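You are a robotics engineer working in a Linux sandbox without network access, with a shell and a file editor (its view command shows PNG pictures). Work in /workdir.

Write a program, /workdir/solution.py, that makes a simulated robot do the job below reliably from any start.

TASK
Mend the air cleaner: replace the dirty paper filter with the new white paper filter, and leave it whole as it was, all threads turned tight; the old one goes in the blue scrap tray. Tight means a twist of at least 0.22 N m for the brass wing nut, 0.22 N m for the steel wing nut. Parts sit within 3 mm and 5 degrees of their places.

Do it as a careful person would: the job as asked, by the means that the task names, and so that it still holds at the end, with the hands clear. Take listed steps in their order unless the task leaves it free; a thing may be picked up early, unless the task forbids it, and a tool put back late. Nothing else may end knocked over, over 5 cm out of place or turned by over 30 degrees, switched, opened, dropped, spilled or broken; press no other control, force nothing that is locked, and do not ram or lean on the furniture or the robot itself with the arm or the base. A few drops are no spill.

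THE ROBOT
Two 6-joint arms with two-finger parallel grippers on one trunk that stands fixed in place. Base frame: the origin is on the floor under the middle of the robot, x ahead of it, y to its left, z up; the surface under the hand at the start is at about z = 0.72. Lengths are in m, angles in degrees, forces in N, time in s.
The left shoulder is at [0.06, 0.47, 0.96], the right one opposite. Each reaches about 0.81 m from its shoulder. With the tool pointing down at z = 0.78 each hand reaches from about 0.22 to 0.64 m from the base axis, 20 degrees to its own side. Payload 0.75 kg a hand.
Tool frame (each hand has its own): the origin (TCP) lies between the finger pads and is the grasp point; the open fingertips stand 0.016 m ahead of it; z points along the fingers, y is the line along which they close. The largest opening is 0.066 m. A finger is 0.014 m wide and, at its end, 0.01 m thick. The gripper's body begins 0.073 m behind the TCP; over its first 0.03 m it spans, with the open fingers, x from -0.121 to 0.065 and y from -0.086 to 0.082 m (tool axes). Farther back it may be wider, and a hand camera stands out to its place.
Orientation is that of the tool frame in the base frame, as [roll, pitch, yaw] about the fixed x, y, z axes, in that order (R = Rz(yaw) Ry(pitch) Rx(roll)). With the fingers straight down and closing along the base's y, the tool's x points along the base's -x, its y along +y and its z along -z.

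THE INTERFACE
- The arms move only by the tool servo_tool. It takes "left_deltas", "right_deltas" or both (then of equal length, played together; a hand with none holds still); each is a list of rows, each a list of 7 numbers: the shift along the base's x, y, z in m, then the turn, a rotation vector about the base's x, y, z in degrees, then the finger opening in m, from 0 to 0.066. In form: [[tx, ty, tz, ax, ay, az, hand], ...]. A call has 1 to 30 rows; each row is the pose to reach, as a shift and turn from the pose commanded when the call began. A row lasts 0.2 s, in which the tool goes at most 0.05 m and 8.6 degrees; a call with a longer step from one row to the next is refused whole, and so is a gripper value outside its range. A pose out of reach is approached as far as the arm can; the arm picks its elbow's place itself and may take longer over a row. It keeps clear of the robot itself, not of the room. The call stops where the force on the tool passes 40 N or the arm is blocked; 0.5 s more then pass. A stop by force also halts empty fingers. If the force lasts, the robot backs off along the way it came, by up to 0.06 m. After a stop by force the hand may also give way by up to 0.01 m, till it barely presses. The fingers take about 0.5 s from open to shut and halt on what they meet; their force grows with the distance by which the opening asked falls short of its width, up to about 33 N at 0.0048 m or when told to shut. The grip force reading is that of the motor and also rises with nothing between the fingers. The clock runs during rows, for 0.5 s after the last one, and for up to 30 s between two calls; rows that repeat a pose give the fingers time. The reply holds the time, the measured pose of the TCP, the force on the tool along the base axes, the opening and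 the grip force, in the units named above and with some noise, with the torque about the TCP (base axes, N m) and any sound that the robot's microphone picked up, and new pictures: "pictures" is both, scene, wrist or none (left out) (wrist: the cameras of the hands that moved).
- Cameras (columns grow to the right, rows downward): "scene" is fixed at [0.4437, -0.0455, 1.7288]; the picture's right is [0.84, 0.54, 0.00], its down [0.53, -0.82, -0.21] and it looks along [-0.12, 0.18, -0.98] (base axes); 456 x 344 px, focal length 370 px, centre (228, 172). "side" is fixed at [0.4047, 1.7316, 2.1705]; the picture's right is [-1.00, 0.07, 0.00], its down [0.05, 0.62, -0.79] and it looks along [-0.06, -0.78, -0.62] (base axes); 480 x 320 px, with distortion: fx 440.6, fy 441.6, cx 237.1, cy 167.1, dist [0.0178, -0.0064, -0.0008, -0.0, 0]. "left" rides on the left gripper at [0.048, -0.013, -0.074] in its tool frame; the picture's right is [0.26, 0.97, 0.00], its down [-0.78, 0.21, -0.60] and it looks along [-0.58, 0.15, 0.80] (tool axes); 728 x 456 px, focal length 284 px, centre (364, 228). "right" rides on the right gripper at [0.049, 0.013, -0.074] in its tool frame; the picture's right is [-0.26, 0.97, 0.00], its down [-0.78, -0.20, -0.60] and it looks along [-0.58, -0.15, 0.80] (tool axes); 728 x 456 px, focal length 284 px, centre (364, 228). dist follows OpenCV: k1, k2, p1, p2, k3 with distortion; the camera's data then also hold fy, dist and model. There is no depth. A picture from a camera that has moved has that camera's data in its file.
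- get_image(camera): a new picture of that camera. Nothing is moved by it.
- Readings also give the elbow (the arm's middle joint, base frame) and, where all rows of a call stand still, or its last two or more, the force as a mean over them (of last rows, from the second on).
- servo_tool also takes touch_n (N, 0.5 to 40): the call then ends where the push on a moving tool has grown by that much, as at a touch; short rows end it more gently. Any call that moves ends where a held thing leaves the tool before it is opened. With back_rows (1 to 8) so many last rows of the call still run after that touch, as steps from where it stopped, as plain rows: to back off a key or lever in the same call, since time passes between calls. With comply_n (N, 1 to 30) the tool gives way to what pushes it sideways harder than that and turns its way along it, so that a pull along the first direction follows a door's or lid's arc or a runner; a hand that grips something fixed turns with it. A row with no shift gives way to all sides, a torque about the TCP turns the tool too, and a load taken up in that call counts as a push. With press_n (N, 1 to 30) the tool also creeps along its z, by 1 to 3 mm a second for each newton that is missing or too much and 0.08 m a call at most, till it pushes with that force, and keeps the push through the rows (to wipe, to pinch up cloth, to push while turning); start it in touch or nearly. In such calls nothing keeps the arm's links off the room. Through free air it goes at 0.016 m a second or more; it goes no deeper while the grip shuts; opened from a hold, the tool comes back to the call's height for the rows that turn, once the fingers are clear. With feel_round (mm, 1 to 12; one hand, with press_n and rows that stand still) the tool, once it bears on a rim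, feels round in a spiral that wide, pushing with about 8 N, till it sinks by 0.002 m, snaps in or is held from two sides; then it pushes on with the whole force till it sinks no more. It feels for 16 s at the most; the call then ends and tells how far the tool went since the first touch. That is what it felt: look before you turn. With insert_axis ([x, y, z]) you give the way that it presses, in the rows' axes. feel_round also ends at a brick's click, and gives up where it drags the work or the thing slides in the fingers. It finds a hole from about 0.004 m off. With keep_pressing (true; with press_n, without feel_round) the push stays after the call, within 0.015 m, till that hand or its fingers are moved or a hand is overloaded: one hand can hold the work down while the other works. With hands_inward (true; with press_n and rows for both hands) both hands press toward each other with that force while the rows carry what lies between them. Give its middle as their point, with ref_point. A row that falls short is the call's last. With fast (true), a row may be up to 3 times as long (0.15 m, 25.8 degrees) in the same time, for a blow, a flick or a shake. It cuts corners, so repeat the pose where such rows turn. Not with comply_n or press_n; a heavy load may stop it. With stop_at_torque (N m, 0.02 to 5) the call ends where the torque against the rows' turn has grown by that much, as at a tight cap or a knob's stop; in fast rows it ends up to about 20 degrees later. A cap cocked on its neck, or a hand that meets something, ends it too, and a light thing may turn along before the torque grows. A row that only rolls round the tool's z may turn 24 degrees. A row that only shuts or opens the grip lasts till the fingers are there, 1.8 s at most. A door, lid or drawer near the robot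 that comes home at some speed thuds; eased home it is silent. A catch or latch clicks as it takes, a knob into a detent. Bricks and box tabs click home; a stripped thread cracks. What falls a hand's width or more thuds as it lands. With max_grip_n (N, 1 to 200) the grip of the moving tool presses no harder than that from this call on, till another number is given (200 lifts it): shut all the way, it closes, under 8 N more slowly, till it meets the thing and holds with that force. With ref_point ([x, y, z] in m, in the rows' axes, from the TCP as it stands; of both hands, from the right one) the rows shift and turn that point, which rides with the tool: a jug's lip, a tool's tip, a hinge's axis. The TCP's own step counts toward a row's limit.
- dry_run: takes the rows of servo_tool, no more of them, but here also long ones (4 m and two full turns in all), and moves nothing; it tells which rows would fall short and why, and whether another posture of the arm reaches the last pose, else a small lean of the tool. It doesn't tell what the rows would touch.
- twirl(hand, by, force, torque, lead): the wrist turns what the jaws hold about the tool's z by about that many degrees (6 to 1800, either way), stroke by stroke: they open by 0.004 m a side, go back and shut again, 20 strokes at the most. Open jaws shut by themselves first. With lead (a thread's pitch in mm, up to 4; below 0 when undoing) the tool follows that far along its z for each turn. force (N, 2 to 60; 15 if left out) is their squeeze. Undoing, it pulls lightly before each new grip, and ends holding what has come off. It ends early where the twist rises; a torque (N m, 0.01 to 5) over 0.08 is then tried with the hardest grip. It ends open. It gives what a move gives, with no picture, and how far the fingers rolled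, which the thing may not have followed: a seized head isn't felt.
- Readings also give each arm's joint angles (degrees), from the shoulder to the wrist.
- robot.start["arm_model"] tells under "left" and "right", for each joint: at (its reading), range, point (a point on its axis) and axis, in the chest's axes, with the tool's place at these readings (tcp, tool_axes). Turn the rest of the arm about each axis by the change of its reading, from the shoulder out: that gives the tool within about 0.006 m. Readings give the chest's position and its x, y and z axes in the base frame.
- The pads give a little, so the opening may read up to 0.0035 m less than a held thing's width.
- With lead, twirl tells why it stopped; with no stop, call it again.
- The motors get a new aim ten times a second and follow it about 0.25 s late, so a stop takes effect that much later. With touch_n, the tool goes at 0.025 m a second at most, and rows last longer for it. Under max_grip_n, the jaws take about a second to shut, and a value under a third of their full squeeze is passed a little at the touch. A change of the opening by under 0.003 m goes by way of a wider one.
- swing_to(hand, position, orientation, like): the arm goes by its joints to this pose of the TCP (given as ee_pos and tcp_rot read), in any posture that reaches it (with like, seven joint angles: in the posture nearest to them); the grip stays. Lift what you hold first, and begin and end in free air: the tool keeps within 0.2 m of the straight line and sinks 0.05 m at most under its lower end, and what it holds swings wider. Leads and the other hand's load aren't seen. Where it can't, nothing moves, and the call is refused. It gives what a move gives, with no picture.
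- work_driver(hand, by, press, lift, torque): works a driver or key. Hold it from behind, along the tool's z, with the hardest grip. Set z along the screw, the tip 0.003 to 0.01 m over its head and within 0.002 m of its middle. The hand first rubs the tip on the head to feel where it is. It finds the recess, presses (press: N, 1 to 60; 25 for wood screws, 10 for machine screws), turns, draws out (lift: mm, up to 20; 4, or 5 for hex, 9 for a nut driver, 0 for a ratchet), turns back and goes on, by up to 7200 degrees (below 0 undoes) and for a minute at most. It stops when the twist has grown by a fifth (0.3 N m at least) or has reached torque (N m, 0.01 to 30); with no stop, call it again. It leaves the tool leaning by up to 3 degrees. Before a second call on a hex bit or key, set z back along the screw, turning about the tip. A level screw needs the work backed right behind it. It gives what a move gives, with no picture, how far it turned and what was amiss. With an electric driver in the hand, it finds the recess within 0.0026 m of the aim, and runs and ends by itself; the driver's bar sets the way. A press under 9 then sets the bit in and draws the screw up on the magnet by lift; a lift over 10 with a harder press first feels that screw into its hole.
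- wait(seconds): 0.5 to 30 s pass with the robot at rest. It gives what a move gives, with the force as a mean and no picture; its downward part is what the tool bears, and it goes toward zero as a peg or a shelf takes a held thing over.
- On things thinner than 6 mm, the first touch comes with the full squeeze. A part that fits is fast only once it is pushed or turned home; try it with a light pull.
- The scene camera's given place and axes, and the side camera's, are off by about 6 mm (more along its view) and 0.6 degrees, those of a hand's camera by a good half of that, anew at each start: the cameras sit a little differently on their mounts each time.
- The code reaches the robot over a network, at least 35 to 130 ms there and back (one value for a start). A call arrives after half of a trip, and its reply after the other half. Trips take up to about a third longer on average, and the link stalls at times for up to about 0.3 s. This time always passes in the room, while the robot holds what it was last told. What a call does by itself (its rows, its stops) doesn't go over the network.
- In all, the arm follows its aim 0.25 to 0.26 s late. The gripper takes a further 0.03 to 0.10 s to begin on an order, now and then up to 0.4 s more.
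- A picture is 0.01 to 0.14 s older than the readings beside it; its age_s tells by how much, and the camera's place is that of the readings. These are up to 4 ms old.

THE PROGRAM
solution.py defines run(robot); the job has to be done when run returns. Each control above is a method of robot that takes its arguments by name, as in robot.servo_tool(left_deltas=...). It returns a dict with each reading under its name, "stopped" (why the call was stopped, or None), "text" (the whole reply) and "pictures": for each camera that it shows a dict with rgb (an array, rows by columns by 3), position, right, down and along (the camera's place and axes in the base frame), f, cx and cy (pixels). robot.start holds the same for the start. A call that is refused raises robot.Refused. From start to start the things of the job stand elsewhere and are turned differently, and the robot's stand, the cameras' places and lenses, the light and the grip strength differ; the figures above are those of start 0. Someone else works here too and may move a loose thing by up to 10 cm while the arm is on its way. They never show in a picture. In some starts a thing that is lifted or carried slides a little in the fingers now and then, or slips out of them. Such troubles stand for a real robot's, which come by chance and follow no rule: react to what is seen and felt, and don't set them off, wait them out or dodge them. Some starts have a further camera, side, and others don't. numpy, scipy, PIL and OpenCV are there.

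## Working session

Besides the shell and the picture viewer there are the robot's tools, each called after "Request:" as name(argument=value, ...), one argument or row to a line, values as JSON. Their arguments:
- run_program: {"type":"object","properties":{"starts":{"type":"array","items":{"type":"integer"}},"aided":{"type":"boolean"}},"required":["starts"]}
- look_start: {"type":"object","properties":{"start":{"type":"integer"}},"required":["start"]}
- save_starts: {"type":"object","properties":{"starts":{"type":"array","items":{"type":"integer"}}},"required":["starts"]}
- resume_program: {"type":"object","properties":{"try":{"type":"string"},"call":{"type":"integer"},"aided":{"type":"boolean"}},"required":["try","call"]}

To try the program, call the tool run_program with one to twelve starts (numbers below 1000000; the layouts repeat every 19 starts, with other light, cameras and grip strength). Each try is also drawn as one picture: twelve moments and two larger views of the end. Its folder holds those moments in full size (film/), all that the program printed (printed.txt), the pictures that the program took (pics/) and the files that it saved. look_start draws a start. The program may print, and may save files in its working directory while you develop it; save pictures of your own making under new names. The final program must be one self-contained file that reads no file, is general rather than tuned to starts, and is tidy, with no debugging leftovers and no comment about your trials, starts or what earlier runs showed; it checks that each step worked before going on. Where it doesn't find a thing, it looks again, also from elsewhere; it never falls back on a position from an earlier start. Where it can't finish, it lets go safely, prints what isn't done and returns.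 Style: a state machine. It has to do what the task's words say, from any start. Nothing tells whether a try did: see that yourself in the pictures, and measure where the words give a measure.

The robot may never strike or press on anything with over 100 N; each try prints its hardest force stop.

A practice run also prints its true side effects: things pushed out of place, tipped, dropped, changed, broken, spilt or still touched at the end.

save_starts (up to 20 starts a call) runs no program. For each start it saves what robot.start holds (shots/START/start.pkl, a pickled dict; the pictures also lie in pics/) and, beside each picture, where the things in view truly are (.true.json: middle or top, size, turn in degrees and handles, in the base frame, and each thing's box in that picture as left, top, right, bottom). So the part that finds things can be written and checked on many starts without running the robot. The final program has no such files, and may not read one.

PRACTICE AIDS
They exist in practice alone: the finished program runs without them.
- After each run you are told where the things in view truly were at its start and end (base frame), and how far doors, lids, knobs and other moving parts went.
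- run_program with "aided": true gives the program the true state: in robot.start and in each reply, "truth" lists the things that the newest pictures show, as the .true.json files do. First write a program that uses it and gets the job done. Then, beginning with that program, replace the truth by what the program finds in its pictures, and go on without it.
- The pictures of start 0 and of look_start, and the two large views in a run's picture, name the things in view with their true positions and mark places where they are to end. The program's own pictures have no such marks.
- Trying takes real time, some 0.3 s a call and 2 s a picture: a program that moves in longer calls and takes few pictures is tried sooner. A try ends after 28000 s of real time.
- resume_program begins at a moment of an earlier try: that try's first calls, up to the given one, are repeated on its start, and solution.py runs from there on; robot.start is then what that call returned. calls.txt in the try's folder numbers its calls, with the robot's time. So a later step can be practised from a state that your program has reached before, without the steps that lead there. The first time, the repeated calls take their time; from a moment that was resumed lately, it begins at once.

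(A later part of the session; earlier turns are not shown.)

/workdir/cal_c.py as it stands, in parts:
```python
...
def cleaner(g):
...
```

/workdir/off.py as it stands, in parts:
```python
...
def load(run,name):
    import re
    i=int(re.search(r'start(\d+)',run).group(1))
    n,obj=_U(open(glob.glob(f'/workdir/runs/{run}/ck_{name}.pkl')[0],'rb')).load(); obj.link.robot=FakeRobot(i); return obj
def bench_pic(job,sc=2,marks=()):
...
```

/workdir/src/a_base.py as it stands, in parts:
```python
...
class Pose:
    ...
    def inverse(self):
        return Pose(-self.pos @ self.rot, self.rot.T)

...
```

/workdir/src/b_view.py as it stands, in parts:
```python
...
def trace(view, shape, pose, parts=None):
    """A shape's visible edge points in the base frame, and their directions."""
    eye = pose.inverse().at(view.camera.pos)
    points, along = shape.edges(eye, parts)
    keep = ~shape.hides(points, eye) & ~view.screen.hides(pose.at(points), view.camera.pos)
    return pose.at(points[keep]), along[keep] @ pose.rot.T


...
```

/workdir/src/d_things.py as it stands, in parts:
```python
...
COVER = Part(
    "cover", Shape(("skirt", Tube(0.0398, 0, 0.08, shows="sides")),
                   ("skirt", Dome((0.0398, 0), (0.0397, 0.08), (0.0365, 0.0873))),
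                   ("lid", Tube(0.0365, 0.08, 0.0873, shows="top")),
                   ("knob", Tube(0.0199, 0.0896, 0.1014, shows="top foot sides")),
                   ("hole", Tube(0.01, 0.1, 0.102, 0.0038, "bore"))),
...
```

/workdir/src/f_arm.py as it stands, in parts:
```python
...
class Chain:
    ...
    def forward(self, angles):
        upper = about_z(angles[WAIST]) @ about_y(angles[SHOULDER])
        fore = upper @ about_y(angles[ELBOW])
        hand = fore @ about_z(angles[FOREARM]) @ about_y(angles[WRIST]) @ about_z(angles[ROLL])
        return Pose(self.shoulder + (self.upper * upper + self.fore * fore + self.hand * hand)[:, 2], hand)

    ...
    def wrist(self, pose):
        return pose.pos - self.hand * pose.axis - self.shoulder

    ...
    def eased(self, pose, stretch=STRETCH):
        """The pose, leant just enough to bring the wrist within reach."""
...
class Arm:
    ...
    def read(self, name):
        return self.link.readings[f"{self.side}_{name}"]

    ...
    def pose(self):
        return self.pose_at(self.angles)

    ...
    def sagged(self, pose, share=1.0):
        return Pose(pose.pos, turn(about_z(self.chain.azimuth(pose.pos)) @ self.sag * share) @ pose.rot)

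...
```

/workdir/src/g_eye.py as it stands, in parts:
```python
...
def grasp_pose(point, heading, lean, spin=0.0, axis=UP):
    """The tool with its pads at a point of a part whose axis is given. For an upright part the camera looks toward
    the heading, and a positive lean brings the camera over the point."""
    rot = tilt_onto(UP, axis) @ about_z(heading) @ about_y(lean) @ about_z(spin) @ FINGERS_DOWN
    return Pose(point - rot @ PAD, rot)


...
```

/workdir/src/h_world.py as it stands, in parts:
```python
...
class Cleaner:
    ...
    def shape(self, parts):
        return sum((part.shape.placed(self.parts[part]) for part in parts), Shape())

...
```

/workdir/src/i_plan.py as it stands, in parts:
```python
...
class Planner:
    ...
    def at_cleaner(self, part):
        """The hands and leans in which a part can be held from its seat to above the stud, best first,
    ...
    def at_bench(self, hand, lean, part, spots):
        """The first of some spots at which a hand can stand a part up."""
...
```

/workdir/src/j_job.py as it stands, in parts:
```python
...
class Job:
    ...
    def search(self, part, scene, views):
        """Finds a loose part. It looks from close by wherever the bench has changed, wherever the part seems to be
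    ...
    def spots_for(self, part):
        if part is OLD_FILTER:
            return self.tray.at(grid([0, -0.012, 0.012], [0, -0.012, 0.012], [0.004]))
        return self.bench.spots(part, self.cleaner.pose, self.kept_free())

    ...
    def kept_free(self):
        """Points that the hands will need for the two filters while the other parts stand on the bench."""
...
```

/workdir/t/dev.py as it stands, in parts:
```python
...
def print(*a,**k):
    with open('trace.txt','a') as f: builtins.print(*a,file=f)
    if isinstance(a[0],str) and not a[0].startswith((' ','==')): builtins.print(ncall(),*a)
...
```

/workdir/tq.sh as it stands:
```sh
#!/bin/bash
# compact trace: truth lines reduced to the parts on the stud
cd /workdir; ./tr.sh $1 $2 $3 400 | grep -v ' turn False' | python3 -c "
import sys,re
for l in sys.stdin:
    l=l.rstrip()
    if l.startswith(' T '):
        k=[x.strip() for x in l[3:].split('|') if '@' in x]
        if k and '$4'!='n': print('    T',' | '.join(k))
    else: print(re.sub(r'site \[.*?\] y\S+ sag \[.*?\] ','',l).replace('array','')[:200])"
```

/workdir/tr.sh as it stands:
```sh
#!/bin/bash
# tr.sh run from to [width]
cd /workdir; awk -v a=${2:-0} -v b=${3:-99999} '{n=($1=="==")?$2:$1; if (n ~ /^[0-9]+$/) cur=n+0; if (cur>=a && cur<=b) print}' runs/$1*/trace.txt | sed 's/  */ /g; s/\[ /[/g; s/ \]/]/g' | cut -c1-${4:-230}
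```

```bash
cd /workdir; grep -h UNDO runs/039*/trace.txt | cut -c1-700; grep -H ' bears ' runs/039*/trace.txt | sed 's/runs.039_//; s/.trace.txt//; s/  */ /g' | cut -c1-170
```

```text
 UNDO [(57.7, -0.17), (55.3, -0.04), (53.3, -0.1), (51.3, -0.11), (48.7, -0.02), (47.4, -0.06), (44.6, -0.02), (43.3, -0.05), (40.5, 0.02), (38.9, -0.02), (36.9, -0.05), (35.6, -0.17), (33.6, -0.15), (32.0, -0.29), (30.0, -0.23), (28.1, -0.23), (26.2, -0.34), (24.4, -0.31), (21.8, -0.23), (20.7, -0.39), (18.2, -0.39), (16.2, -0.38), (14.1, -0.34), (12.3, -0.32), (10.2, -0.3), (8.2, -0.28)]
 UNDO [(52.9, -0.12), (50.9, -0.15), (49.1, -0.15), (47.1, -0.11), (44.8, -0.08), (42.7, -0.1), (40.9, -0.05), (38.8, -0.08), (36.5, -0.05), (34.8, -0.07), (33.1, -0.03), (31.6, -0.17), (29.1, -0.21), (27.6, -0.32), (25.7, -0.33), (24.0, -0.34), (21.9, -0.32), (19.9, -0.38), (17.8, -0.34), (15.8, -0.37), (13.6, -0.31), (11.8, -0.28), (9.4, -0.23), (7.2, -0.24), (5.3, -0.18), (3.3, -0.18)]
 UNDO [(41.0, -0.09), (38.9, -0.07), (36.7, -0.11), (34.6, -0.03), (32.7, -0.07), (30.5, -0.03), (28.6, 0.0), (26.5, 0.03), (24.3, -0.01), (22.4, -0.08), (20.8, -0.18), (19.0, -0.15), (17.1, -0.22), (15.5, -0.26), (13.5, -0.31), (11.5, -0.31), (9.6, -0.32), (7.8, -0.34), (6.1, -0.35), (3.7, -0.35), (1.9, -0.3), (-0.3, -0.3), (-2.3, -0.23), (-4.5, -0.21), (-6.8, -0.21), (-8.5, -0.22)]
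start57: 434 bears new filter False n0.57!
start57: 442 bears new filter True [-1.3 -0.2 0.6] n0.63
start57: 520 bears new filter True [-2.6 -0.5 2.1] 
start57: 528 bears new filter True [-0.9 0.6 2. ] n0.67
start57: 611 bears new filter True [ 1. 0.6 -1. ] 0.95 n0.95
start57: 713 bears brass wing nut True [-0.1 0. -0.2] 0.96 b0.8
start57: 798 bears foam sleeve True [0.1 2.3 1.1] 0.9 f0.96
start57: 850 bears cover True [ 0.4 -0. 0.5] 0.91 c0.89
start57: 940 bears steel wing nut True [-0. -0. 0.5] 0.93 s0.84
start58: 327 bears new filter False n0.52!
start58: 334 bears new filter False n0.36!
start58: 397 bears new filter True [ 0.7 0.4 -1.2] 0.84 n0.99
start58: 485 bears brass wing nut True [ 0.2 0. -0.7] 0.94 b0.85
start58: 541 bears foam sleeve True [ 1.8 -0.4 0.6] 0.94 f0.88
start58: 563 bears cover False c0.36!
start58: 570 bears cover False c0.4!
start58: 635 bears cover True [ 0.1 -0.2 0.5] 0.74 c0.89
start58: 730 bears steel wing nut True [ 0. -0. 0.2] 0.96 s0.88
start63: 393 bears new filter True [-0.1 -0.4 -0.4] 0.98 n0.96
start63: 478 bears brass wing nut True [-0.3 -0.1 0.3] 0.96 b0.86
start63: 539 bears foam sleeve True [-0.3 0.9 -0.6] 0.93 f0.98
start63: 627 bears cover True [ 1. -0.1 2.8] 0.94 c0.89
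start63: 635 bears cover True [ 1.3 -1. 4.5] 0.92 c0.85
start63: 708 bears cover True [-0.8 -0.1 -0.3] 0.89 c0.91
start63: 827 bears steel wing nut True [-0.1 -0.2 0.3] 0.95 s0.91
start66: 381 bears new filter True [-0.2 -0.7 1.2] 0.91 n0.83
start66: 479 bears brass wing nut True [ 0. 0.1 -0.4] 0.92 b0.84
start66: 542 bears foam sleeve True [-1.5 0.8 1.1] 0.88 f0.96
start66: 643 bears cover True [ 1. 0.3 -0.5] 0.83 c0.91
start66: 748 bears steel wing nut True [ 0.2 -0.1 0. ] 0.95 s0.77
start70: 94 bears cover True [-0. -0.4 -0.2] 0.93 c0.91
start70: 98 bears cover True [ 0.1 -0.5 0.3] 0.94 c0.91
start70: 102 bears cover True [-0. -0.5 0.2] 0.94 c0.93
start70: 106 bears cover True [ 0. -0.6 0.4] 0.94 c0.92
start70: 110 bears cover True [ 0. -0.6 0.3] 0.94 c0.91
start70: 114 bears cover True [-0. -0.5 0.2] 0.94 c0.93
start71: 119 bears cover True [-0.5 -0.9 -0.3] 0.75 c0.93
start71: 341 bears dirty filter True [ 0.1 -0.9 0.2] 0.98 d0.97
start71: 453 bears new filter True [-2.6 -5. 9.8] n0.66
start71: 461 bears new filter True [-0.7 -0.6 5.8] n0.67
start71: 530 bears new filter True [-0.8 0.8 -0.7] 0.97 n0.97
start71: 624 bears brass wing nut True [-0.1 -0.1 -0.1] 0.94 b0.84
start71: 736 bears foam sleeve True [-1.7 1.2 -0.2] 0.95 f0.99
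start71: 807 bears cover True [0. 0.5 0.6] 0.92 c0.92
start71: 906 bears steel wing nut True [-0.1 0.1 0.1] 0.94 s0.9
start72: 374 bears new filter True [-0.2 0.7 -0.8] 0.97 n0.96
start72: 460 bears brass wing nut True [ 0.1 0. -0.5] 0.95 b0.86
start72: 522 bears foam sleeve True [0. 2.9 0.3] 0.9 f0.93
start72: 530 bears foam sleeve True [ 0.1 2.7 -0.2] 0.94 f0.98
start72: 622 bears foam sleeve True [-0.9 2.2 0.6] 0.91 f0.93
start72: 684 bears cover True [-0.2 0. -0.2] 0.91 c0.89
start72: 767 bears steel wing nut True [ 0. -0.1 0.2] 0.96 s0.77
start74: 398 bears new filter True [-13.1 -2.6 11.1] 
start74: 406 bears new filter False n0.56!
start74: 412 bears new filter True [-14.1 -2.7 13.2] 
start74: 492 bears new filter True [ 0.7 0.6 -0.8] 0.98 n0.93
start74: 581 bears brass wing nut True [-0.1 -0. -0.4] 0.97 b0.9
start74: 644 bears foam sleeve True [-0.2 0.2 0.4] 0.96 f0.94
start74: 698 bears cover True [-0.5 -0.5 0.7] 0.92 c0.92
start74: 786 bears steel wing nut True [-0.9 -0.6 -0.7] 0.9 s0.88
```

```bash
cd /workdir; ./tr.sh 039_start57 345 450 330
```

```text
 345 bench (array([395.2, 319.8, 718.7]), 0) 0.96 T white [397 321] z0 t0 | base [0.406, 0.05] y-90.0
 346 trim 1 rounds left [2. 0.1 0.]
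 349 slide True off [-1.6 -1.2 -1.6] F [-2.0, 1.6, 5.0]
 351 trim 2 rounds left [0.1 0.5 0.1]
 352 grip (0, 16) w 0.0449 f 15.5
 355 hold [-17.1 0.2 58.1] ax [18.8 -0.2] w 0.0449 H0.95/1 T white [400 321] z33 t1 | base [0.406, 0.05] y-90.0
== 355 PUT_ON new filter sim 583 real 899
 357 inspect ok site [407.2 45.9 717.3] y-92.2 sag [-2. 0.1 0.] HELD [35.1 -101.7 203.6] tilt [0.5 0.5] hold [-17.1 0.1 58.1] H0.92/1 0.92 0.92 0.92
 T steel [436 199] z0 t0 y-145.0 | cover [551 114] z0 t0 | dirty [398 -152] z4 t0 | white [305 14] z204 t1 | base [0.406, 0.05] y-90.0
 359 inspect ok site [406.4 48.9 718.1] y-92.2 sag [-2. -0.2 0.] HELD [4.1 1.1 200.8] tilt [0.1 0.2] hold [-17. 0.1 58.2] H0.94/1 1.0 1.0 1.0
 T steel [436 199] z0 t0 y-145.0 | cover [551 114] z0 t0 | foam [342 201] z0 t0 | dirty [398 -152] z4 t0 | white@[2 -5] z202 t1 | base [0.406, 0.05] y-90.0
 365 slide True off [1.5 -0.8 -0.6] F [0.4, -0.8, 3.8] h 154.4
 366 inspect ok site [405.9 49.2 718.3] y-92.2 sag [-2. -0.1 0.] HELD [0.8 1.9 154.2] tilt [0.2 0.1] hold [-17. 0.1 58.3] H0.92/1 1.0 1.0 1.0
 T steel [436 199] z0 t0 y-145.0 | cover [551 114] z0 t0 | foam [342 201] z0 t0 | dirty [398 -152] z4 t0 | white@[2 -2] z155 t1 | base [0.406, 0.05] y-90.0
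 370 slide True off [-0.9 -0.8 -0.5] F [1.3, -1.3, 3.9] h 131.5
 371 inspect ok site [405.7 49.2 717.9] y-92.4 sag [-2. -0.1 0.] HELD [0.6 -0.7 131.9] tilt [0.3 0.1] hold [-17. 0.1 58.2] H0.93/1 1.0 1.0 1.0
 T steel [436 199] z0 t0 y-145.0 | cover [551 114] z0 t0 | foam [342 201] z0 t0 | dirty [398 -152] z4 t0 | white@[-1 -2] z133 t1 | base [0.406, 0.05] y-90.0
 373 inspect ok site [405.4 49.3 717.7] y-92.5 sag [-2. -0.1 0.] HELD [1.4 -1.4 128.] tilt [-0. 0.2] hold [-17. 0.1 58.3] H0.94/1 1.0 1.0 1.0
 T steel [436 199] z0 t0 y-145.0 | cover [551 114] z0 t0 | foam [342 201] z0 t0 | dirty [398 -152] z4 t0 | white@[-1 -2] z129 t1 | base [0.406, 0.05] y-90.0
 375 trim 2 rounds left [2.6 0.1 0.4]
 376 dip F [0.1, -0.2, 3.7] h 115.2 at [-2.1 -1.7 172.2]
 382 slide False off [1.6 0.2 4.1] F [-2.0, 3.0, 9.4] h 80.1
PUT_ON: the new filter does not go down to its seat
== 382 RECOVER new filter sim 613 real 942
 399 slide True off [0.3 2. -1.8] F [0.1, -0.9, -6.1] h 191.2
== 399 PUT_ON new filter sim 629 real 961
 401 inspect ok site [406.2 45.2 717.2] y-92.1 sag [-2.2 0. 0.] HELD [26. -107.5 206.8] tilt [1.5 1.1] hold [-18.8 0.7 57.2] H0.92/1 0.88 0.88 0.88
 T steel [436 199] z0 t0 y-145.0 | cover [551 114] z0 t0 | dirty [398 -152] z4 t0 | white [299 22] z206 t2 | base [0.406, 0.05] y-90.0
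 403 inspect ok site [405.9 48.9 718.5] y-92.2 sag [-2.1 -0.2 0.] HELD [0.3 0.2 201.9] tilt [0.2 -0.2] hold [-18.7 0.5 57.2] H0.94/1 1.0 1.0 1.0
 T steel [436 199] z0 t0 y-145.0 | cover [551 114] z0 t0 | foam [342 201] z0 t0 | dirty [398 -152] z4 t0 | white@[0 -2] z203 t0 | base [0.406, 0.05] y-90.0
 409 slide True off [1.4 -0.3 -0.9] F [1.3, -0.9, 3.0] h 154.1
 410 inspect ok site [406. 49.3 718.3] y-92.3 sag [-2. -0.1 0.] HELD [0.4 1.2 154.2] tilt [0.2 -0.] hold [-18.7 0.5 57.3] H0.97/1 1.0 1.0 1.0
 T steel [436 199] z0 t0 y-145.0 | cover [551 114] z0 t0 | foam [342 201] z0 t0 | dirty [398 -152] z4 t0 | white@[1 -2] z155 t1 | base [0.406, 0.05] y-90.0
 414 slide True off [0.2 0.7 -1.3] F [0.8, -2.3, 3.8] h 130.7
 415 inspect ok site [405.5 49.8 717.6] y-92.4 sag [-2. -0.1 0.] HELD [-0.6 0.7 131.3] tilt [0.3 0.] hold [-18.7 0.5 57.3] H0.93/1 1.0 1.0 1.0
 T steel [436 199] z0 t0 y-145.0 | cover [551 114] z0 t0 | foam [342 201] z0 t0 | dirty [398 -152] z4 t0 | white@[1 0] z132 t1 | base [0.406, 0.05] y-90.0
 417 inspect ok site [405.5 49.5 717.7] y-92.4 sag [-2. -0. 0.] HELD [-0.8 0.6 127.4] tilt [0.3 -0.] hold [-18.7 0.5 57.3] H0.93/1 1.0 1.0 1.0
 T steel [436 199] z0 t0 y-145.0 | cover [551 114] z0 t0 | foam [342 201] z0 t0 | dirty [398 -152] z4 t0 | white@[1 0] z128 t1 | base [0.406, 0.05] y-90.0
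 420 trim 3 rounds left [2.7 0.4 0.2]
 421 dip F [-7.5, 8.0, 0.5] h 112.8 at [-0.6 -1.1 169.8]
 427 slide True off [0.3 -0.3 3.6] F [0.5, -0.1, 7.6] h 79.6
 428 slide False off [0.4 -1. 19.7] F [0.1, 0.7, 9.9] h 78.7
 430 grip (0.066,) w 0.0659 f 0.1
== 431 CHECK new filter sim 661 real 1005
 434 inspect ok site [405.9 45.5 717.7] y-92.1 sag [-1.9 -0.2 0.] new f[-1. 2.4 68.8] 0.54 0.66 0.58 0.96 0.96 n0.6
 T steel [436 199] z0 t0 y-145.0 | cover [551 114] z0 t0 | foam [342 201] z0 t0 | dirty [398 -152] z4 t0 | white@[-1 2] z71 t4 | base [0.406, 0.05] y-90.0
 434 crooked new filter False [-1. 2.4 68.8] ax [0. -0. 1.] 0.95 n0.57! 0.41 0.36 0.42 0.42 0.44 0.54 0.58 0.51
 434 bears new filter False n0.57!
CHECK: the new filter is not on its seat
== 434 RECOVER new filter sim 667 real 1015
 436 grip (0.066,) w 0.0659 f 0.0
== 437 SURVEY new filter sim 675 real 1022
 442 inspect ok site [418.3 39.8 720.3] y-91.8 sag [-2.1 -0.8 0.] new f[-0.8 0.2 65.4] 0.56 0.64 0.63 0.55 0.52 n0.88
 T steel [436 199] z0 t0 y-145.0 | brass [540 247] z0 t0 y-119.0 | cover [551 114] z0 t0 | foam [342 201] z0 t0 | dirty [398 -152] z4 t0 | white@[-1 2] z71 t4 | base [0.406, 0.05] y-90.0
 442 crooked new filter False [-0.8 0.2 65.4] ax [0.01 0.01 1.] 0.63 n0.63! 0.42 0.51 0.45 0.44 0.47 0.6 0.52 0.43
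 442 bears new filter True [-1.3 -0.2 0.6] n0.63
== 442 CHOOSE new filter sim 682 real 1036
 plan left lean 20 take 105 None leave 105 None
== 442 GRASP new filter sim 682 real 1036
 446 inspect ok site [405.8 50.1 718.] y-92.2 sag [-2. 0.1 0.] new f[-1.1 -0.5 71.3] 0.73 0.72 0.69 0.96 0.96 n0.69
 T steel [436 199] z0 t0 y-145.0 | brass [540 247] z0 t0 y-119.0 | cover [551 114] z0 t0 | foam [342 201] z0 t0 | dirty [398 -152] z4 t0 | white@[-1 2] z71 t4 | base [0.406, 0.05] y-90.0
 448 inspect ok site [405.2 50. 717.6] y-92.5 sag [-2. 0.1 0.] new f[-1.3 -0.5 72.] 0.89 0.97 0.97 n0.78
 T steel [436 199] z0 t0 y-145.0 | brass [540 247] z0 t0 y-119.0 | cover [551 114] z0 t0 | foam [342 201] z0 t0 | dirty [398 -152] z4 t0 | white@[-1 2] z71 t4 | base [0.406, 0.05] y-90.0
 450 inspect ok site [404.7 50.1 717.3] y-92.6 sag [-2. 0.1 0.] new f[-1.3 -0.5 72.3] 0.88 0.97 0.97 n0.74
 T steel [436 199] z0 t0 y-145.0 | brass [540 247] z0 t0 y-119.0 | cover [551 114] z0 t0 | foam [342 201] z0 t0 | dirty [398 -152] z4 t0 | white@[-1 2] z71 t4 | base [0.406, 0.05] y-90.0
```

```bash
cd /workdir; cat > t/puts.py <<'EOF'
import glob,re,sys
name=sys.argv[1]
for d in sorted(sum((glob.glob(f'/workdir/runs/{r}*') for r in sys.argv[2:]),[])):
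    try: T=open(d+'/trace.txt').read().split('\n')
    except: continue
    on=False
    for i,l in enumerate(T):
        if l.startswith('=='):
            if on:
                k=max([j for j,x in enumerate(buf) if 'inspect' in x] or [0]); h=re.search(r'HELD \[(.*?)\] tilt \[(.*?)\]',buf[k]) if buf else None
                nxt=next((x for x in T[i:i+8] if x.strip().startswith('T ')),'')
                tn={'new':'white','foam':'foam','cover':'cover','brass':'brass','steel':'steel'}[name]
                tt=re.search(tn+r'@[^|]*',nxt)
                print(d.split('/')[-1][:3],d.split('start')[1],st,h and re.sub(' +',' ',h[1]+' t'+h[2]),'|',' | '.join(re.sub(' +',' ',x).strip().replace('slide ','').replace('[ ','[').replace(', ',',') for x in buf[k:] if ' dip ' in x or ' slide ' in x),'=>',l.split()[2],tt and tt[0])
            on='PUT_ON '+name in l; buf=[]; st=l.split()[1]
        elif on: buf.append(l)
EOF
python3 t/puts.py new 029 030 039 | cut -c1-300
```

```text
029 0 346  0.7 -0.5 126.9 t0.1 0.1 | 366 dip F [-2.2,2.5,2.1] h 112.8 at [-1.2 -1.2 169.8] | 372 True off [-0.2 0.1 -0.7] F [-0.2,-0.7,4.7] h 75.3 | 376 False off [0.1 0. 6. ] F [0.2,1.2,11.5] h 65.0 => CHECK white@[ 0 -1] z66 t0 
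029 1 324  -1.8 -1.8 128.9 t0.2 0.1 | 345 dip F [-0.6,-0.7,3.3] h 116.1 at [-1. 0. 173.] | 351 True off [-0.8 0.2 -0.5] F [0.6,-1.1,4.0] h 75.5 | 355 False off [-0.7 -0.6 5.6] F [2.0,3.2,13.7] h 64.6 => CHECK white@[ 0 -1] z66 t0 
029 14 319  -2.1 0.3 122.2 t0.5 0.8 | 339 dip F [-1.7,1.5,2.2] h 116.3 at [0.2 -0.1 173.3] | 345 True off [0.6 -0.1 -0.5] F [1.6,-2.3,3.4] h 75.5 | 350 False off [0.6 -0.9 5.5] F [0.0,-0.4,10.6] h 64.5 => CHECK white@[1 0] z66 t0 
030 25 346  -0.9 -1.6 124.1 t1. 0.3 | 367 dip F [-0.3,0.6,4.1] h 112.3 at [-0.2 -0.3 169.2] | 373 True off [-0.1 0.3 -3.1] F [2.0,-2.8,3.6] h 72.9 | 377 False off [0.5 -0.3 6.2] F [2.2,-0.7,9.0] h 65.3 => CHECK white@[-1  1] z66 t0 
030 28 346  1.4 -0.8 126.7 t0. 0.2 | 370 dip F [1.4,-1.5,4.8] h 116.4 at [-1.2 -0.8 173.4] | 376 True off [-0.6 0.1 0.7] F [1.2,1.3,4.2] h 76.7 | 381 False off [-0.6 -0.6 5.8] F [-1.7,3.5,12.7] h 64.8 => CHECK white@[ 1 -1] z66 t0 
030 33 355  -0.2 -1.8 126.7 t0.3 0.3 | 375 dip F [-0.8,1.5,3.2] h 114.6 at [-0.8 -0.2 171.6] | 380 False off [0.6 1.1 8.8] F [-1.7,3.5,10.8] h 84.8 => RECOVER None
030 33 443  -0.1 -1.6 128.1 t0.2 0.5 | 465 dip F [-3.0,4.4,1.7] h 116.2 at [-0.9 1. 173.2] | 471 True off [-0.5 0.5 -1.6] F [1.2,0.3,4.4] h 74.4 | 476 True off [-0.2 -0.7 6.7] F [0.3,1.0,7.6] h 65.7 => CHECK white@[-1  0] z66 t0 
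030 36 391  -1. -1.9 124.5 t0.4 0.7 | 410 dip F [-2.4,1.9,2.3] h 114.5 at [-1.2 0.3 171.5] | 416 True off [0.4 -0.2 -0.8] F [2.3,-3.2,3.8] h 75.2 | 421 False off [0.3 -1.5 5.7] F [3.4,-3.1,9.0] h 64.7 => CHECK white@[0 0] z66 t0 
039 57 355  1.4 -1.4 128. t-0. 0.2 | 376 dip F [0.1,-0.2,3.7] h 115.2 at [-2.1 -1.7 172.2] | 382 False off [1.6 0.2 4.1] F [-2.0,3.0,9.4] h 80.1 => RECOVER None
039 57 399  -0.8 0.6 127.4 t 0.3 -0.  | 421 dip F [-7.5,8.0,0.5] h 112.8 at [-0.6 -1.1 169.8] | 427 True off [0.3 -0.3 3.6] F [0.5,-0.1,7.6] h 79.6 | 428 False off [0.4 -1. 19.7] F [0.1,0.7,9.9] h 78.7 => CHECK white@[-1  2] z71 t4 
039 57 476  -0.9 0.5 127.7 t 0.2 -0.2 | 506 dip F [-6.4,5.3,0.0] h 115.3 at [-0.5 -0.9 172.3] | 512 True off [-0.1 -0.7 2.9] F [-0.6,1.1,8.3] h 79.0 | 514 False off [0.6 -1. 13.4] F [-1.1,0.2,8.6] h 72.5 => CHECK white@[-2  4] z70 t9 
039 57 570  -1. -1.8 126.4 t0.1 0.3 | 595 dip F [-1.0,1.0,3.2] h 115.9 at [-1. -0.9 172.9] | 601 True off [-1.4 0. -0.3] F [1.5,-1.8,4.2] h 75.7 | 605 False off [-0.6 -0.8 6.1] F [0.6,1.4,8.3] h 65.1 => CHECK white@[ 0 -1] z66 t0 
039 58 318 None |  => RECOVER None
039 58 356  1.5 -0.3 127.7 t-0. 0.2 | 381 dip F [0.3,0.8,2.7] h 113.5 at [-1.7 -0.3 170.4] | 387 True off [-0.5 -0.2 -0.9] F [1.2,-0.8,3.9] h 75.1 | 391 False off [0. -1.1 5.5] F [-0.4,3.0,10.6] h 64.5 => CHECK white@[ 0 -1] z66 t0 
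039 63 354  -1.4 -1.3 122.1 t0.5 1.3 | 376 dip F [-2.5,3.6,2.2] h 116.3 at [-0.8 0.4 173.3] | 382 True off [-0.4 0.2 0.3] F [2.6,-3.6,4.5] h 76.3 | 387 False off [0.4 -1.3 6. ] F [4.1,-4.7,11.7] h 65.0 => CHECK white@[0 0] z66 t0 
039 66 341  0.7 -1. 128.9 t0.2 0.2 | 365 dip F [-3.4,1.2,1.7] h 116.5 at [0.3 -0.2 173.5] | 371 True off [0. -0.2 0.1] F [1.4,-0.6,4.3] h 76.1 | 375 False off [0. -0.8 7. ] F [-2.8,1.0,9.6] h 66.0 => CHECK white@[0 0] z66 t0 
039 71 419  -1.9 -0.6 121.2 t0.4 0.5 | 441 dip F [-0.3,-0.2,4.4] h 113.0 at [-0.7 -0.8 170. ] | 447 False off [1.6 0. 3.7] F [0.3,0.1,8.7] h 79.8 => CHECK white@[-3  1] z70 t5 
039 71 493  -0. 0.7 128.1 t-0.1 0.  | 514 dip F [0.2,-0.2,3.0] h 115.8 at [0.9 -1.3 172.8] | 520 True off [0.4 -0.2 1.1] F [1.2,2.3,3.3] h 77.1 | 524 False off [0.9 -0.2 6.5] F [-0.8,0.4,9.9] h 65.5 => CHECK white@[1 1] z66 t0 
039 72 335  -0. -0.4 128. t 0.2 -0.1 | 358 dip F [-0.1,0.0,2.2] h 116.7 at [-0.8 -0.8 173.7] | 364 True off [-0.3 0.2 -0.4] F [1.5,-2.8,3.0] h 75.6 | 368 False off [-0.2 -0.1 5.9] F [-1.0,-0.5,9.1] h 64.9 => CHECK white@[0 0] z66 t0 
039 74 356  -0.3 0.6 127.3 t0.4 0.3 | 384 dip F [0.2,-1.0,4.4] h 116.5 at [-0.3 0.8 173.5] | 390 True off [0.3 -0.8 2.5] F [1.6,-2.3,6.7] h 78.6 | 392 False off [0.6 -0.7 13.8] F [1.8,-3.1,10.9] h 72.9 => CHECK white@[0 5] z69 t9 
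039 74 451  -0.4 -1.2 127. t-0.3 0.2 | 476 dip F [1.6,1.9,4.2] h 117.0 at [0.1 0.4 174. ] | 482 True off [0.6 -1.8 0.1] F [1.8,3.3,4.7] h 76.1 | 486 False off [1.7 -1.7 6.4] F [0.6,1.8,9.0] h 65.4 => CHECK white@[ 1 -1] z66 t0 
```

```bash
cd /workdir; cat > t/basemv.py <<'EOF'
import glob,re,sys
for d in sorted(sum((glob.glob(f'/workdir/runs/{r}*') for r in sys.argv[1:]),[])):
    last=None; st=[]; out=[]
    for l in open(d+'/trace.txt'):
        if l.startswith('=='): st.append(' '.join(l.split()[1:4]))
        m=re.search(r'base \[(\S+), (\S+)\] y(\S+)',l)
        if m:
            b=(round(float(m[1])*1000),round(float(m[2])*1000),float(m[3]))
            if last and b!=last: out.append(f"{st[-2] if len(st)>1 and fresh else ''}>{st[-1]} {b[0]-last[0]},{b[1]-last[1]},{b[2]-last[2]:.0f}")
            last=b; fresh=False
        if l.startswith('=='): fresh=True
    print(d[-7:],' ; '.join(out))
EOF
python3 t/basemv.py 039; for p in cover foam; do python3 t/puts.py $p 039 | cut -c1-330; done
```

```text
start57 29 UNSCREW steel>64 LIFT_OFF steel 1,0,0 ; 653 TIGHTEN brass>712 CHECK brass 0,-1,0 ; 876 TIGHTEN steel>939 CHECK steel 2,0,0
start58 667 TIGHTEN steel>729 CHECK steel 1,-1,0
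start63 32 UNSCREW steel>67 LIFT_OFF steel 1,0,0 ; 769 TIGHTEN steel>826 CHECK steel 1,1,0
start66 686 TIGHTEN steel>747 CHECK steel 2,0,0
start70 
start71 562 TIGHTEN brass>623 CHECK brass 1,0,0
start72 
start74 529 TIGHTEN brass>580 CHECK brass 1,0,0 ; 729 TIGHTEN steel>785 CHECK steel 1,-2,-1
039 57 812 -0.1 0.5 97.7 t 0.1 -0.1 | 838 dip F [-6.0,7.1,-0.1] h 84.9 at [-1. -0.7 169.9] | 840 True off [0.6 1. -0.8] F [1.1,-1.5,2.9] h 75.2 | 844 False off [1. 0.5 6.8] F [0.1,1.0,13.0] h 65.8 => CHECK cover@[ 1 -1] z66 t0 
039 58 596  0.4 -0.2 100.2 t-0.1 -0.  | 624 dip F [-3.0,3.1,-0.2] h 85.9 at [-0.4 -0.3 170.9] | 626 True off [0.5 -0.7 -0.2] F [1.4,-0.8,4.3] h 75.8 | 630 False off [1. -1.7 6.8] F [0.7,3.4,13.5] h 65.9 => CHECK cover@[ 1 -1] z66 t0 
039 63 591  0.8 0. 101. t 0.2 -0.  | 617 dip F [-2.2,-1.9,1.7] h 88.9 at [-0.4 -0.8 173.9] | 619 True off [0.5 -0.3 -1. ] F [1.1,2.5,2.8] h 75.0 | 622 False off [0.8 0. 11. ] F [-1.5,-0.2,10.9] h 70.0 => CHECK cover@[1 0] z68 t2 
039 63 669  0.1 0.2 100.5 t 0. -0.2 | 696 dip F [-2.1,-3.1,1.4] h 87.7 at [0.3 -0.2 172.7] | 698 True off [0. 0.6 -0.7] F [-1.0,-1.9,1.6] h 75.3 | 702 False off [0.8 1.1 6.9] F [3.5,5.0,10.6] h 65.9 => CHECK cover@[0 1] z66 t0 
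039 66 558 -1.9 0.7 97.9 t-0.1 -0.1 | 585 dip F [-8.0,7.4,5.1] h 92.5 at [0.4 0.3 177.5] | 586 False off [0.2 -0.1 16.4] F [4.6,-2.7,8.3] h 92.4 => RECOVER None
039 66 602  0.9 -0.7 101.8 t-0.2 0.1 | 632 dip F [0.8,-0.6,4.4] h 90.7 at [0. -0.7 175.7] | 634 True off [-0.6 -0.3 0.6] F [1.7,-0.5,3.4] h 76.6 | 638 False off [-0.1 -0.5 8.9] F [-0.2,4.3,18.9] h 68.0 => CHECK cover@[ 1 -1] z66 t0 
039 71 763  -0.4 -1.3 101.2 t0. 0.1 | 796 dip F [1.1,-0.2,2.8] h 90.3 at [-1.2 1.2 175.3] | 798 True off [1.3 0.2 0.9] F [1.9,1.5,3.4] h 77.0 | 802 False off [2.6 1. 7.9] F [4.7,4.3,8.5] h 67.0 => CHECK cover@[0 1] z66 t0 
039 72 635  -0.3 -0.1 101. t 0.1 -0.1 | 673 dip F [-7.3,5.1,-0.2] h 91.7 at [-1.5 -1.2 176.6] | 675 True off [-1.1 1.2 -1.3] F [-0.4,0.7,4.7] h 74.7 | 678 False off [-0.9 1.3 8.9] F [-0.7,1.5,12.6] h 67.9 => CHECK cover@[1 0] z66 t0 
039 74 659 -0.6 -0.3 99.6 t0.1 0.1 | 686 dip F [-0.2,-1.4,2.5] h 87.6 at [1.6 -0.2 172.6] | 688 True off [0.5 -2. -0.1] F [0.3,0.6,2.9] h 75.9 | 692 False off [1.2 0.3 7.5] F [1.4,1.7,9.4] h 66.5 => CHECK cover@[0 1] z66 t0 
039 57 760  1.8 -1.1 128.1 t-0.3 0.2 | 783 dip F [-1.2,2.1,3.0] h 116.5 at [-0.4 0.2 116.5] | 789 True off [1. -0. -1.4] F [0.4,-2.2,4.6] h 78.5 | 792 False off [1. 0.4 7.2] F [0.8,-1.5,8.3] h 70.2 => CHECK foam@[3 0] z70 t0 
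039 58 501  1.4 0.5 132.3 t-0.1 -0.3 | 525 dip F [-2.1,1.3,3.6] h 118.1 at [-0.9 -0.8 118.1] | 531 True off [-0.5 -1.6 0.4] F [2.3,0.9,4.1] h 80.5 | 535 False off [-0.1 -2.8 7.2] F [-0.2,0.2,10.9] h 70.3 => CHECK foam@[ 0 -3] z70 t0 
039 63 498  -0.3 0.4 129. t-0.1 0.4 | 523 dip F [-1.3,-1.4,3.8] h 117.6 at [0.2 -0.9 117.6] | 529 True off [0.2 -0.6 -0.8] F [2.1,1.7,4.4] h 79.2 | 533 False off [0.9 0.1 6.6] F [-2.3,-2.6,8.7] h 69.6 => CHECK foam@[1 1] z70 t0 
039 66 496  -1.9 -0.6 129.5 t1.7 0.3 | 526 dip F [-4.3,3.8,1.8] h 117.1 at [-1.2 -0.9 117.1] | 532 True off [-0.3 0.6 0.8] F [0.9,-1.4,3.1] h 80.9 | 536 False off [0.1 0.5 7.3] F [-1.1,2.3,12.4] h 70.4 => CHECK foam@[2 1] z70 t0 
039 71 645  -1.3 1.1 130.9 t-1. 0.9 | 675 dip F [-2.6,-2.9,3.2] h 115.9 at [2.1 -2.3 115.9] | 680 False off [1.9 -0.3 12.7] F [-2.5,-3.1,8.6] h 92.7 => RECOVER None
039 71 696  -0.8 0.8 130.7 t 0.1 -0.1 | 719 dip F [-4.2,-4.4,1.9] h 117.7 at [0.6 -0.9 117.7] | 725 True off [0.4 -0.7 0.3] F [2.2,2.8,3.5] h 80.3 | 730 False off [1.6 0.4 7.5] F [-0.6,-0.4,11.1] h 70.6 => CHECK foam@[1 2] z70 t0 
039 72 480  0.7 0.1 130.9 t0.2 0.3 | 506 dip F [-1.7,1.8,2.8] h 118.8 at [0.1 -0.3 118.8] | 512 True off [0.5 -0.1 0.6] F [0.8,-1.2,3.6] h 80.7 | 516 False off [0.7 -0.8 7.2] F [-0.9,0.2,9.7] h 70.3 => CHECK foam@[3 0] z70 t0 
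039 72 571  -0.7 0. 130.6 t0.8 0.3 | 606 dip F [-5.6,3.4,1.9] h 119.7 at [-1.7 -0.4 119.7] | 612 True off [0.2 -0.3 0.8] F [2.5,-1.8,4.4] h 80.8 | 616 False off [0.9 -0.2 7.4] F [-1.0,1.4,10.4] h 70.4 => CHECK foam@[3 1] z70 t0 
039 74 601  -0.7 -0.8 130.1 t0.3 0.1 | 628 dip F [-0.3,0.7,3.7] h 119.2 at [2.3 0.5 119.2] | 634 True off [0.2 -1.4 -0.6] F [-0.6,-1.4,3.9] h 79.4 | 638 False off [1.3 0.4 7.2] F [0.1,0.4,10.6] h 70.2 => CHECK foam@[0 0] z70 t0 
```

```bash
cd /workdir; ./tq.sh 039_start57 713 745 n; echo; ./tq.sh 039_start63 539 560 n; echo; ./tq.sh 039_start63 708 735 n; grep -h -A1 'CHOOSE' runs/039_start63/trace.txt | grep plan; echo; ./tq.sh 039_start66 300 325 n
```

```text
 713 inspect ok new f[0.8 0.4 65.5] brass[-0.1 0. 125.8] 0.92 0.98 0.98 n0.94 b0.8
 713 bears brass wing nut True [-0.1 0. -0.2] 0.96 b0.8
== 713 CHOOSE brass wing nut sim 1104 real 1706
 plan left lean 20 take 96 [0.3422 0.2019 0.721] leave 104 None
== 713 PICK_UP foam sleeve sim 1104 real 1706
 718 bench (([340.6, 202. , 717.3]), 0) 0.93 T foam [342 201] z0 t0 | base [0.406, 0.049] y-90.0
 720 bench TROUBLE T foam [381 245] z0 t0 | base [0.406, 0.049] y-90.0
PICK_UP: the foam sleeve is not where it was
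== 720 RECOVER foam sleeve sim 1120 real 1725
 722 grip (0.066,) w 0.0656 f 0.1
== 723 SURVEY foam sleeve sim 1124 real 1729
 728 inspect ok new f[0.7 0.6 65.7] brass[0. 0.1 125.6] 0.96 0.97 0.97 n0.98 b0.85
 733 inspect ok new f[0.5 0.4 65.8] brass[-0.1 0. 125.7] 0.93 0.94 0.94 n0.92 b0.9
 737 loose left at [341.5 5. 720.] None
 741 loose right at [342.5 -157.7 720.] None
 745 loose left at [391.8 287.1 720.] (([397.9, 261.8, 717.9]), ([-0., 0., 1.])) 0.98
 745 search foam sleeve (([397.9, 261.8, 717.9]), ([-0., 0., 1.]), 0) T foam [398 264] z0 t0 | base [0.406, 0.049] y-90.0
== 745 CHOOSE foam sleeve sim 1164 real 1782
 plan left lean 20 take 123 [0.3979 0.2618 0.7209] leave 104 None
== 745 PICK_UP foam sleeve sim 1164 real 1783

 539 inspect ok new f[-0.3 0.2 65.7] brass[-0.5 0.6 124.8] foam [-0.8 1.4 68.4] 0.86 0.97 0.97 n0.92 b0.86 f0.99
 539 bears foam sleeve True [-0.3 0.9 -0.6] 0.93 f0.98
== 539 CHOOSE foam sleeve sim 928 real 1372
 plan right lean 20 take 178 [0.5527 -0.2601 0.7214] leave -155 None
== 539 PICK_UP cover sim 928 real 1372
 542 bench (([551.9, -259.8, 719.2]), 0) 0.85 T cover [552 -257] z0 t0 | base [0.406, -0.05] y-90.0
 544 bench TROUBLE 0.28 0.44 T cover [592 -213] z0 t0 | base [0.406, -0.05] y-90.0
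PICK_UP: the cover is not where it was
== 544 RECOVER cover sim 940 real 1387
 546 grip (0.066,) w 0.066 f 0.0
== 547 SURVEY cover sim 944 real 1391
 552 inspect ok new f[0.1 0.1 67.1] brass[0.6 -0.3 126.8] foam [-0.3 1.1 69.1] 0.96 0.98 0.98 n0.93 b0.87 f0.96
 557 inspect ok new f[-0.5 0.4 66.] brass[-0.6 -0.5 128.] foam [-0. 1. 69.6] 0.91 0.91 0.91 n0.94 b0.91 f0.98

 708 inspect ok cover[-0.5 -0.2 66.] 0.88 0.9 0.9 c0.91
 708 bears cover True [-0.8 -0.1 -0.3] 0.89 c0.91
== 708 CHOOSE cover sim 1256 real 1915
 plan right lean 0 take 28 [0.5366 -0.1373 0.72] leave 50 None
== 708 PICK_UP steel wing nut sim 1256 real 1916
 710 bench (([536.8, -138.1, 714.]), 27) 0.92 T steel [534 -136] z0 t0 y28.0 | base [0.406, -0.05] y-90.0
 712 bench (([537.5, -137.7, 716.5]), 28) 0.78 0.48 0.36 0.34 0.37 0.25 T steel [534 -136] z0 t0 y28.0 | base [0.406, -0.05] y-90.0
 714 bench (([537.2, -137.8, 718.5]), 28) 0.75 0.43 0.34 0.29 0.39 0.39 T steel [534 -136] z0 t0 y28.0 | base [0.406, -0.05] y-90.0
 715 trim 1 rounds left [0.1 0.4 0.4]
 715 slide TROUBLE off [0.5 -0.1 6.9] F [-15.6, -10.7, 3.6]
PICK_UP: the right arm cannot reach [0.537 -0.138 0.738]
== 715 RECOVER steel wing nut sim 1270 real 1934
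 717 grip (0.046,) w 0.0459 f 0.1
== 718 SURVEY steel wing nut sim 1274 real 1938
 723 inspect ok cover[-0.2 -0.4 66.] 0.88 0.94 0.94 c0.86
 728 inspect ok cover[-0.7 -0.2 65.9] 0.88 0.94 0.94 c0.87
 733 loose right at [484.6 -32.1 720.] (([477.2, -63.5, 709.5]), ([0., 0., 1.])) 0.53 0.32 0.59 0.32 0.31 0.4
 735 loose right at [500. -8.1 720.] (([476.6, -63.1, 715.3]), ([-0., -0., 1.])) 0.53 0.54 0.25 0.28 0.28 0.22
   plan right lean 0 take 51 None  leave 50 [ 0.535 -0.14   0.72 ]
   plan right lean 20 take -155 None  leave 178 [ 0.55 -0.26  0.72]
   plan right lean 20 take -155 None  leave -141 [0.34 0.1  0.72]
   plan right lean 0 take 50 None  leave -89 [ 0.415 -0.365  0.72 ]
   plan right lean 20 take -155 None  leave -172 [ 0.4044 -0.2465  0.724 ]
   plan left lean 28 take 115 [0.361  0.2143 0.7237]  leave 99 None
   plan right lean 0 take -112 [ 0.4188 -0.3636  0.7222]  leave 51 None
   plan right lean 20 take -141 [0.3413 0.1027 0.7225]  leave -155 None
   plan right lean 20 take 178 [ 0.5527 -0.2601  0.7214]  leave -155 None
   plan right lean 20 take -179 [ 0.6002 -0.2093  0.7245]  leave -154 None
   plan right lean 20 take -155 None  leave -155 None
   plan right lean 0 take 28 [ 0.5366 -0.1373  0.72  ]  leave 50 None
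   plan right lean -2 take 35 [ 0.5391 -0.1399  0.72  ]  leave 51 None
   plan right lean -2 take 35 [ 0.5391 -0.1399  0.72  ]  leave 51 None

 300 grip (0.066,) w 0.0656 f 0.0
 302 bench (([397.9, -50.3, 721.9]), 0) 0.94 T dirty [400 -49] z4 t0 | base [0.405, 0.15] y-90.0
== 303 CHOOSE dirty filter sim 554 real 847
 plan left lean 20 take 120 [0.3961 0.3467 0.7206] leave 112 None
== 303 PICK_UP new filter sim 554 real 847
 308 bench (([394.8, 345.5, 717.]), 0) 0.99 T white [396 347] z0 t0 | base [0.405, 0.15] y-90.0
 310 bench TROUBLE T white [417 283] z0 t0 | base [0.405, 0.15] y-90.0
PICK_UP: the new filter is not where it was
== 310 RECOVER new filter sim 571 real 862
 312 grip (0.066,) w 0.0656 f 0.1
== 313 SURVEY new filter sim 575 real 865
 318 inspect ok 0.89 0.89 0.89
 323 inspect ok 0.85 0.86 0.93
```

```bash
cd /workdir; cat > t/p70.py <<'EOF'
exec(open('/workdir/off.py').read())
j=load('039_start70','89_CHOOSE')
print(j.cleaner.pose.pos,[(h.side,l,round(s.heading)) for (h,l),s in j.planner.at_cleaner(COVER).items()])
j.part=COVER
kf=j.kept_free(); sp=j.spots_for(COVER); print(len(kf),len(sp),sp[:5])
for h in j.hands:
    print(h.side,[bool(j.planner.at_bench(h,20,COVER,s[None])) for s in sp[:0]], (np.linalg.norm((sp-h.chain.shoulder)[:,:2],axis=1)<0.58+20/300).sum())
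cv2.imwrite('tmp/b.png',bench_pic(j,3,[(s,0.002,(0,160,0)) for s in sp]+[(p,0.001,(255,0,255)) for p in kf if p[2]<0.84]))
a=cv2.imread('tmp/b.png'); b=cv2.imread('runs/039_start70/pics/000_scene.png'); b=cv2.resize(b,None,fx=a.shape[0]/b.shape[0],fy=a.shape[0]/b.shape[0]); cv2.imwrite('tmp/a.png',np.hstack([a,b]))
EOF
python3 t/p70.py
```

```text
[ 0.4309 -0.0728  0.7201] [('right', 20, 202)]
308 654 [[0.55  0.04  0.72 ]
 [0.535 0.055 0.72 ]
 [0.565 0.025 0.72 ]
 [0.52  0.07  0.72 ]
 [0.58  0.01  0.72 ]]
left [] 350
right [] 0
```

View /workdir/tmp/a.png

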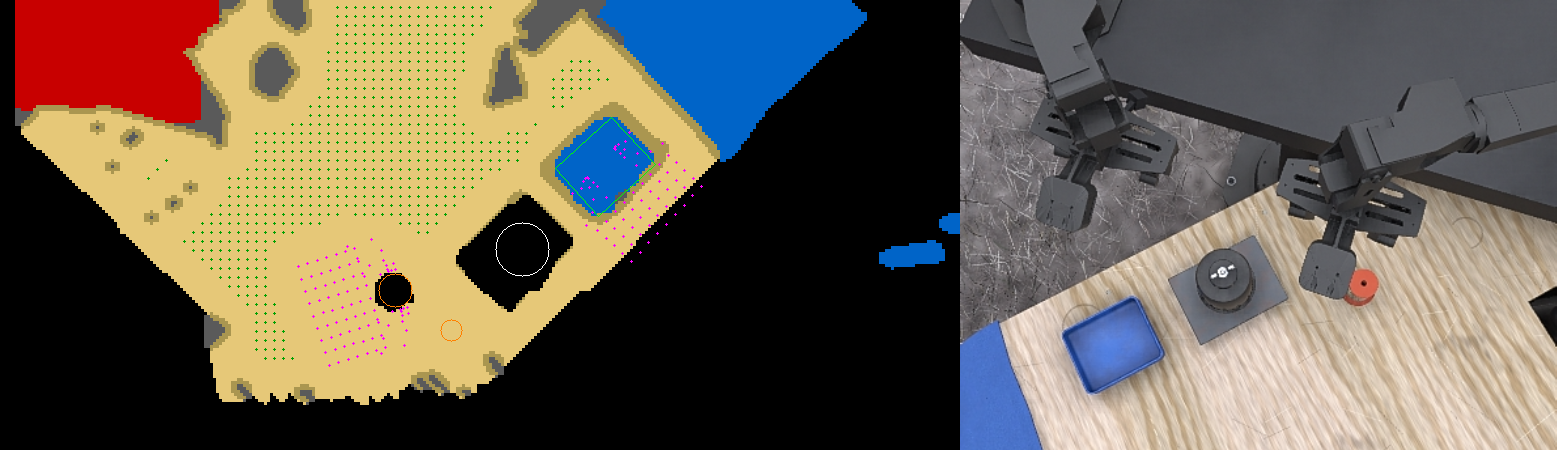

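```bash
cd /workdir; cat > t/p63.py <<'EOF'
exec(open('/workdir/off.py').read())
j=load('039_start63','715_RECOVER'); h=j.hand; c=h.chain
print(c.upper,c.fore,c.hand,c.low,c.high,h.angles,np.degrees(h.sag),np.linalg.norm(c.wrist(h.chain.forward(h.angles))))
g=h.sagged(Pose([0.537,-0.138,0.738],h.pose.rot),-1); print(np.linalg.norm(c.wrist(g)),c.inverse(g),np.linalg.norm(c.wrist(c.eased(g,0.601))),c.inverse(c.eased(g,0.601)))
print(np.linalg.norm(c.wrist(grasp_pose(np.array([0.5366,-0.1373,0.72+0.0115]),28,0))))
EOF
python3 t/p63.py; ./tq.sh 039_start63 66 82 n;  ./tq.sh 039_start63 735 775 n
```

```text
0.3058981856762148 0.2999779491896029 0.19970851258772118 [-175.      -92.7824   -9.2176 -175.     -105.     -175.    ] [175.      81.2176 166.7824 175.     126.     175.    ] [35.0714 76.7708 29.7583 -0.8156 74.4736  7.0895] [ 0.5314 -1.2509  0.    ] 0.5855628746861156
0.5850715034700176 [35.1087 77.2701 30.1181 -0.8193 73.6147  7.1396] 0.5850715034700176 [35.1087 77.2701 30.1181 -0.8193 73.6147  7.1396]
0.5816055258088015
== 67 LIFT_OFF steel wing nut sim 186 real 299
 68 inspect ok cover[-0.7 0.7 66.4] HELD [-0.3 0.2 173.9] tilt [0. -0.2] hold [-1.1 -0.1 18.3] H0.91/1 0.85 1.0 1.0 c0.92
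 71 slide True off [-0.4 -0.7 -0.5] F [-0.4, 0.9, -5.9] h 192.5
 72 hold [-1.7 -0.3 19.1] ax [-0.7 0.6] w 0.0128 H0.88/1 T steel@[-1 0] z193 t1 y28.0 | base [0.406, -0.05] y-90.0
== 72 SET_DOWN steel wing nut sim 190 real 308
 74 hold [-0.5 -0.1 17.2] ax [-0.8 0.7] w 0.0128 H0.9/1 T steel [534 -139] z53 t1 y28.0 | base [0.406, -0.05] y-90.0
 78 slide True off [-1. -0.4 -1.8] F [-14.6, -10.9, 3.5] h 9.3
 735 loose right at [500. -8.1 720.] (([476.6, -63.1, 715.3]), ([-0., -0., 1.])) 0.53 0.54 0.25 0.28 0.28 0.22
 737 loose right at [533.9 -131.4 720.] (([539.1, -139.9, 705.3]), ([0., -0., 1.])) 0.95
 737 search steel wing nut (([539.1, -139.9, 705.3]), ([0., -0., 1.]), 27) T steel [534 -136] z0 t0 y28.0 | base [0.406, -0.05] y-90.0
== 737 CHOOSE steel wing nut sim 1310 real 1994
 plan right lean -2 take 35 [0.5391 -0.1399 0.72] leave 51 None
== 737 PICK_UP steel wing nut sim 1310 real 1994
 739 bench (([537.1, -138.3, 713.9]), 26) 0.89 T steel [534 -136] z0 t0 y28.0 | base [0.406, -0.05] y-90.0
 741 bench (([537.8, -138. , 716.5]), 28) 0.74 0.47 0.42 0.4 0.4 0.39 T steel [534 -136] z0 t0 y28.0 | base [0.406, -0.05] y-90.0
 743 bench (([536.4, -137.9, 719.2]), 27) 0.86 T steel [534 -136] z0 t0 y28.0 | base [0.406, -0.05] y-90.0
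 743 trim 0 rounds left [0. 0. 0.9]
 744 slide True off [-0.4 -0.4 -1.7] F [-8.7, -5.5, 4.3]
 745 trim 1 rounds left [0.3 0.4 0.3]
 746 grip (0, 200.0) w 0.0134 f 33.2
 749 hold [2.1 -0.1 19.5] ax [-2.6 0.6] w 0.0134 H0.88/1 T steel [535 -136] z30 t0 y28.0 | base [0.406, -0.05] y-90.0
== 749 PUT_ON steel wing nut sim 1324 real 2017
 751 inspect ok cover[-0.6 0. 66.1] HELD [-7.3 -2.1 207.] tilt [-0.2 -0.2] hold [1.4 -0.4 20.6] H0.84/2 0.94 1.0 1.0 c0.93
 754 inspect ok cover[-0.7 -0.1 66.2] HELD [-0.3 1.2 187.4] tilt [0.1 -0.3] hold [1.4 -0.4 20.6] H0.88/1 0.96 1.0 1.0 c0.94
 761 trim 7 rounds left [7. 0.2 0.3]
 762 dip F [-6.1, -8.2, 4.5] h 179.8 at [0.5 -0.5 179.8]
 764 inspect ok cover[-0.7 -0.1 66.3] HELD [1.1 -0.5 185.7] tilt [-0.6 0.2] hold [1.5 -0.4 20.5] H0.84/2 0.94 1.0 1.0 c0.92
 765 trim 1 rounds left [7.1 0.2 0.2]
 766 dip F [0.5, 0.9, 5.4] h 173.5 at [-0.3 0.7 173.5]
 768 slide False off [0.8 0.5 5.1] F [6.0, 6.8, 14.0] h 173.1
== 769 TIGHTEN steel wing nut sim 1350 real 2072
```

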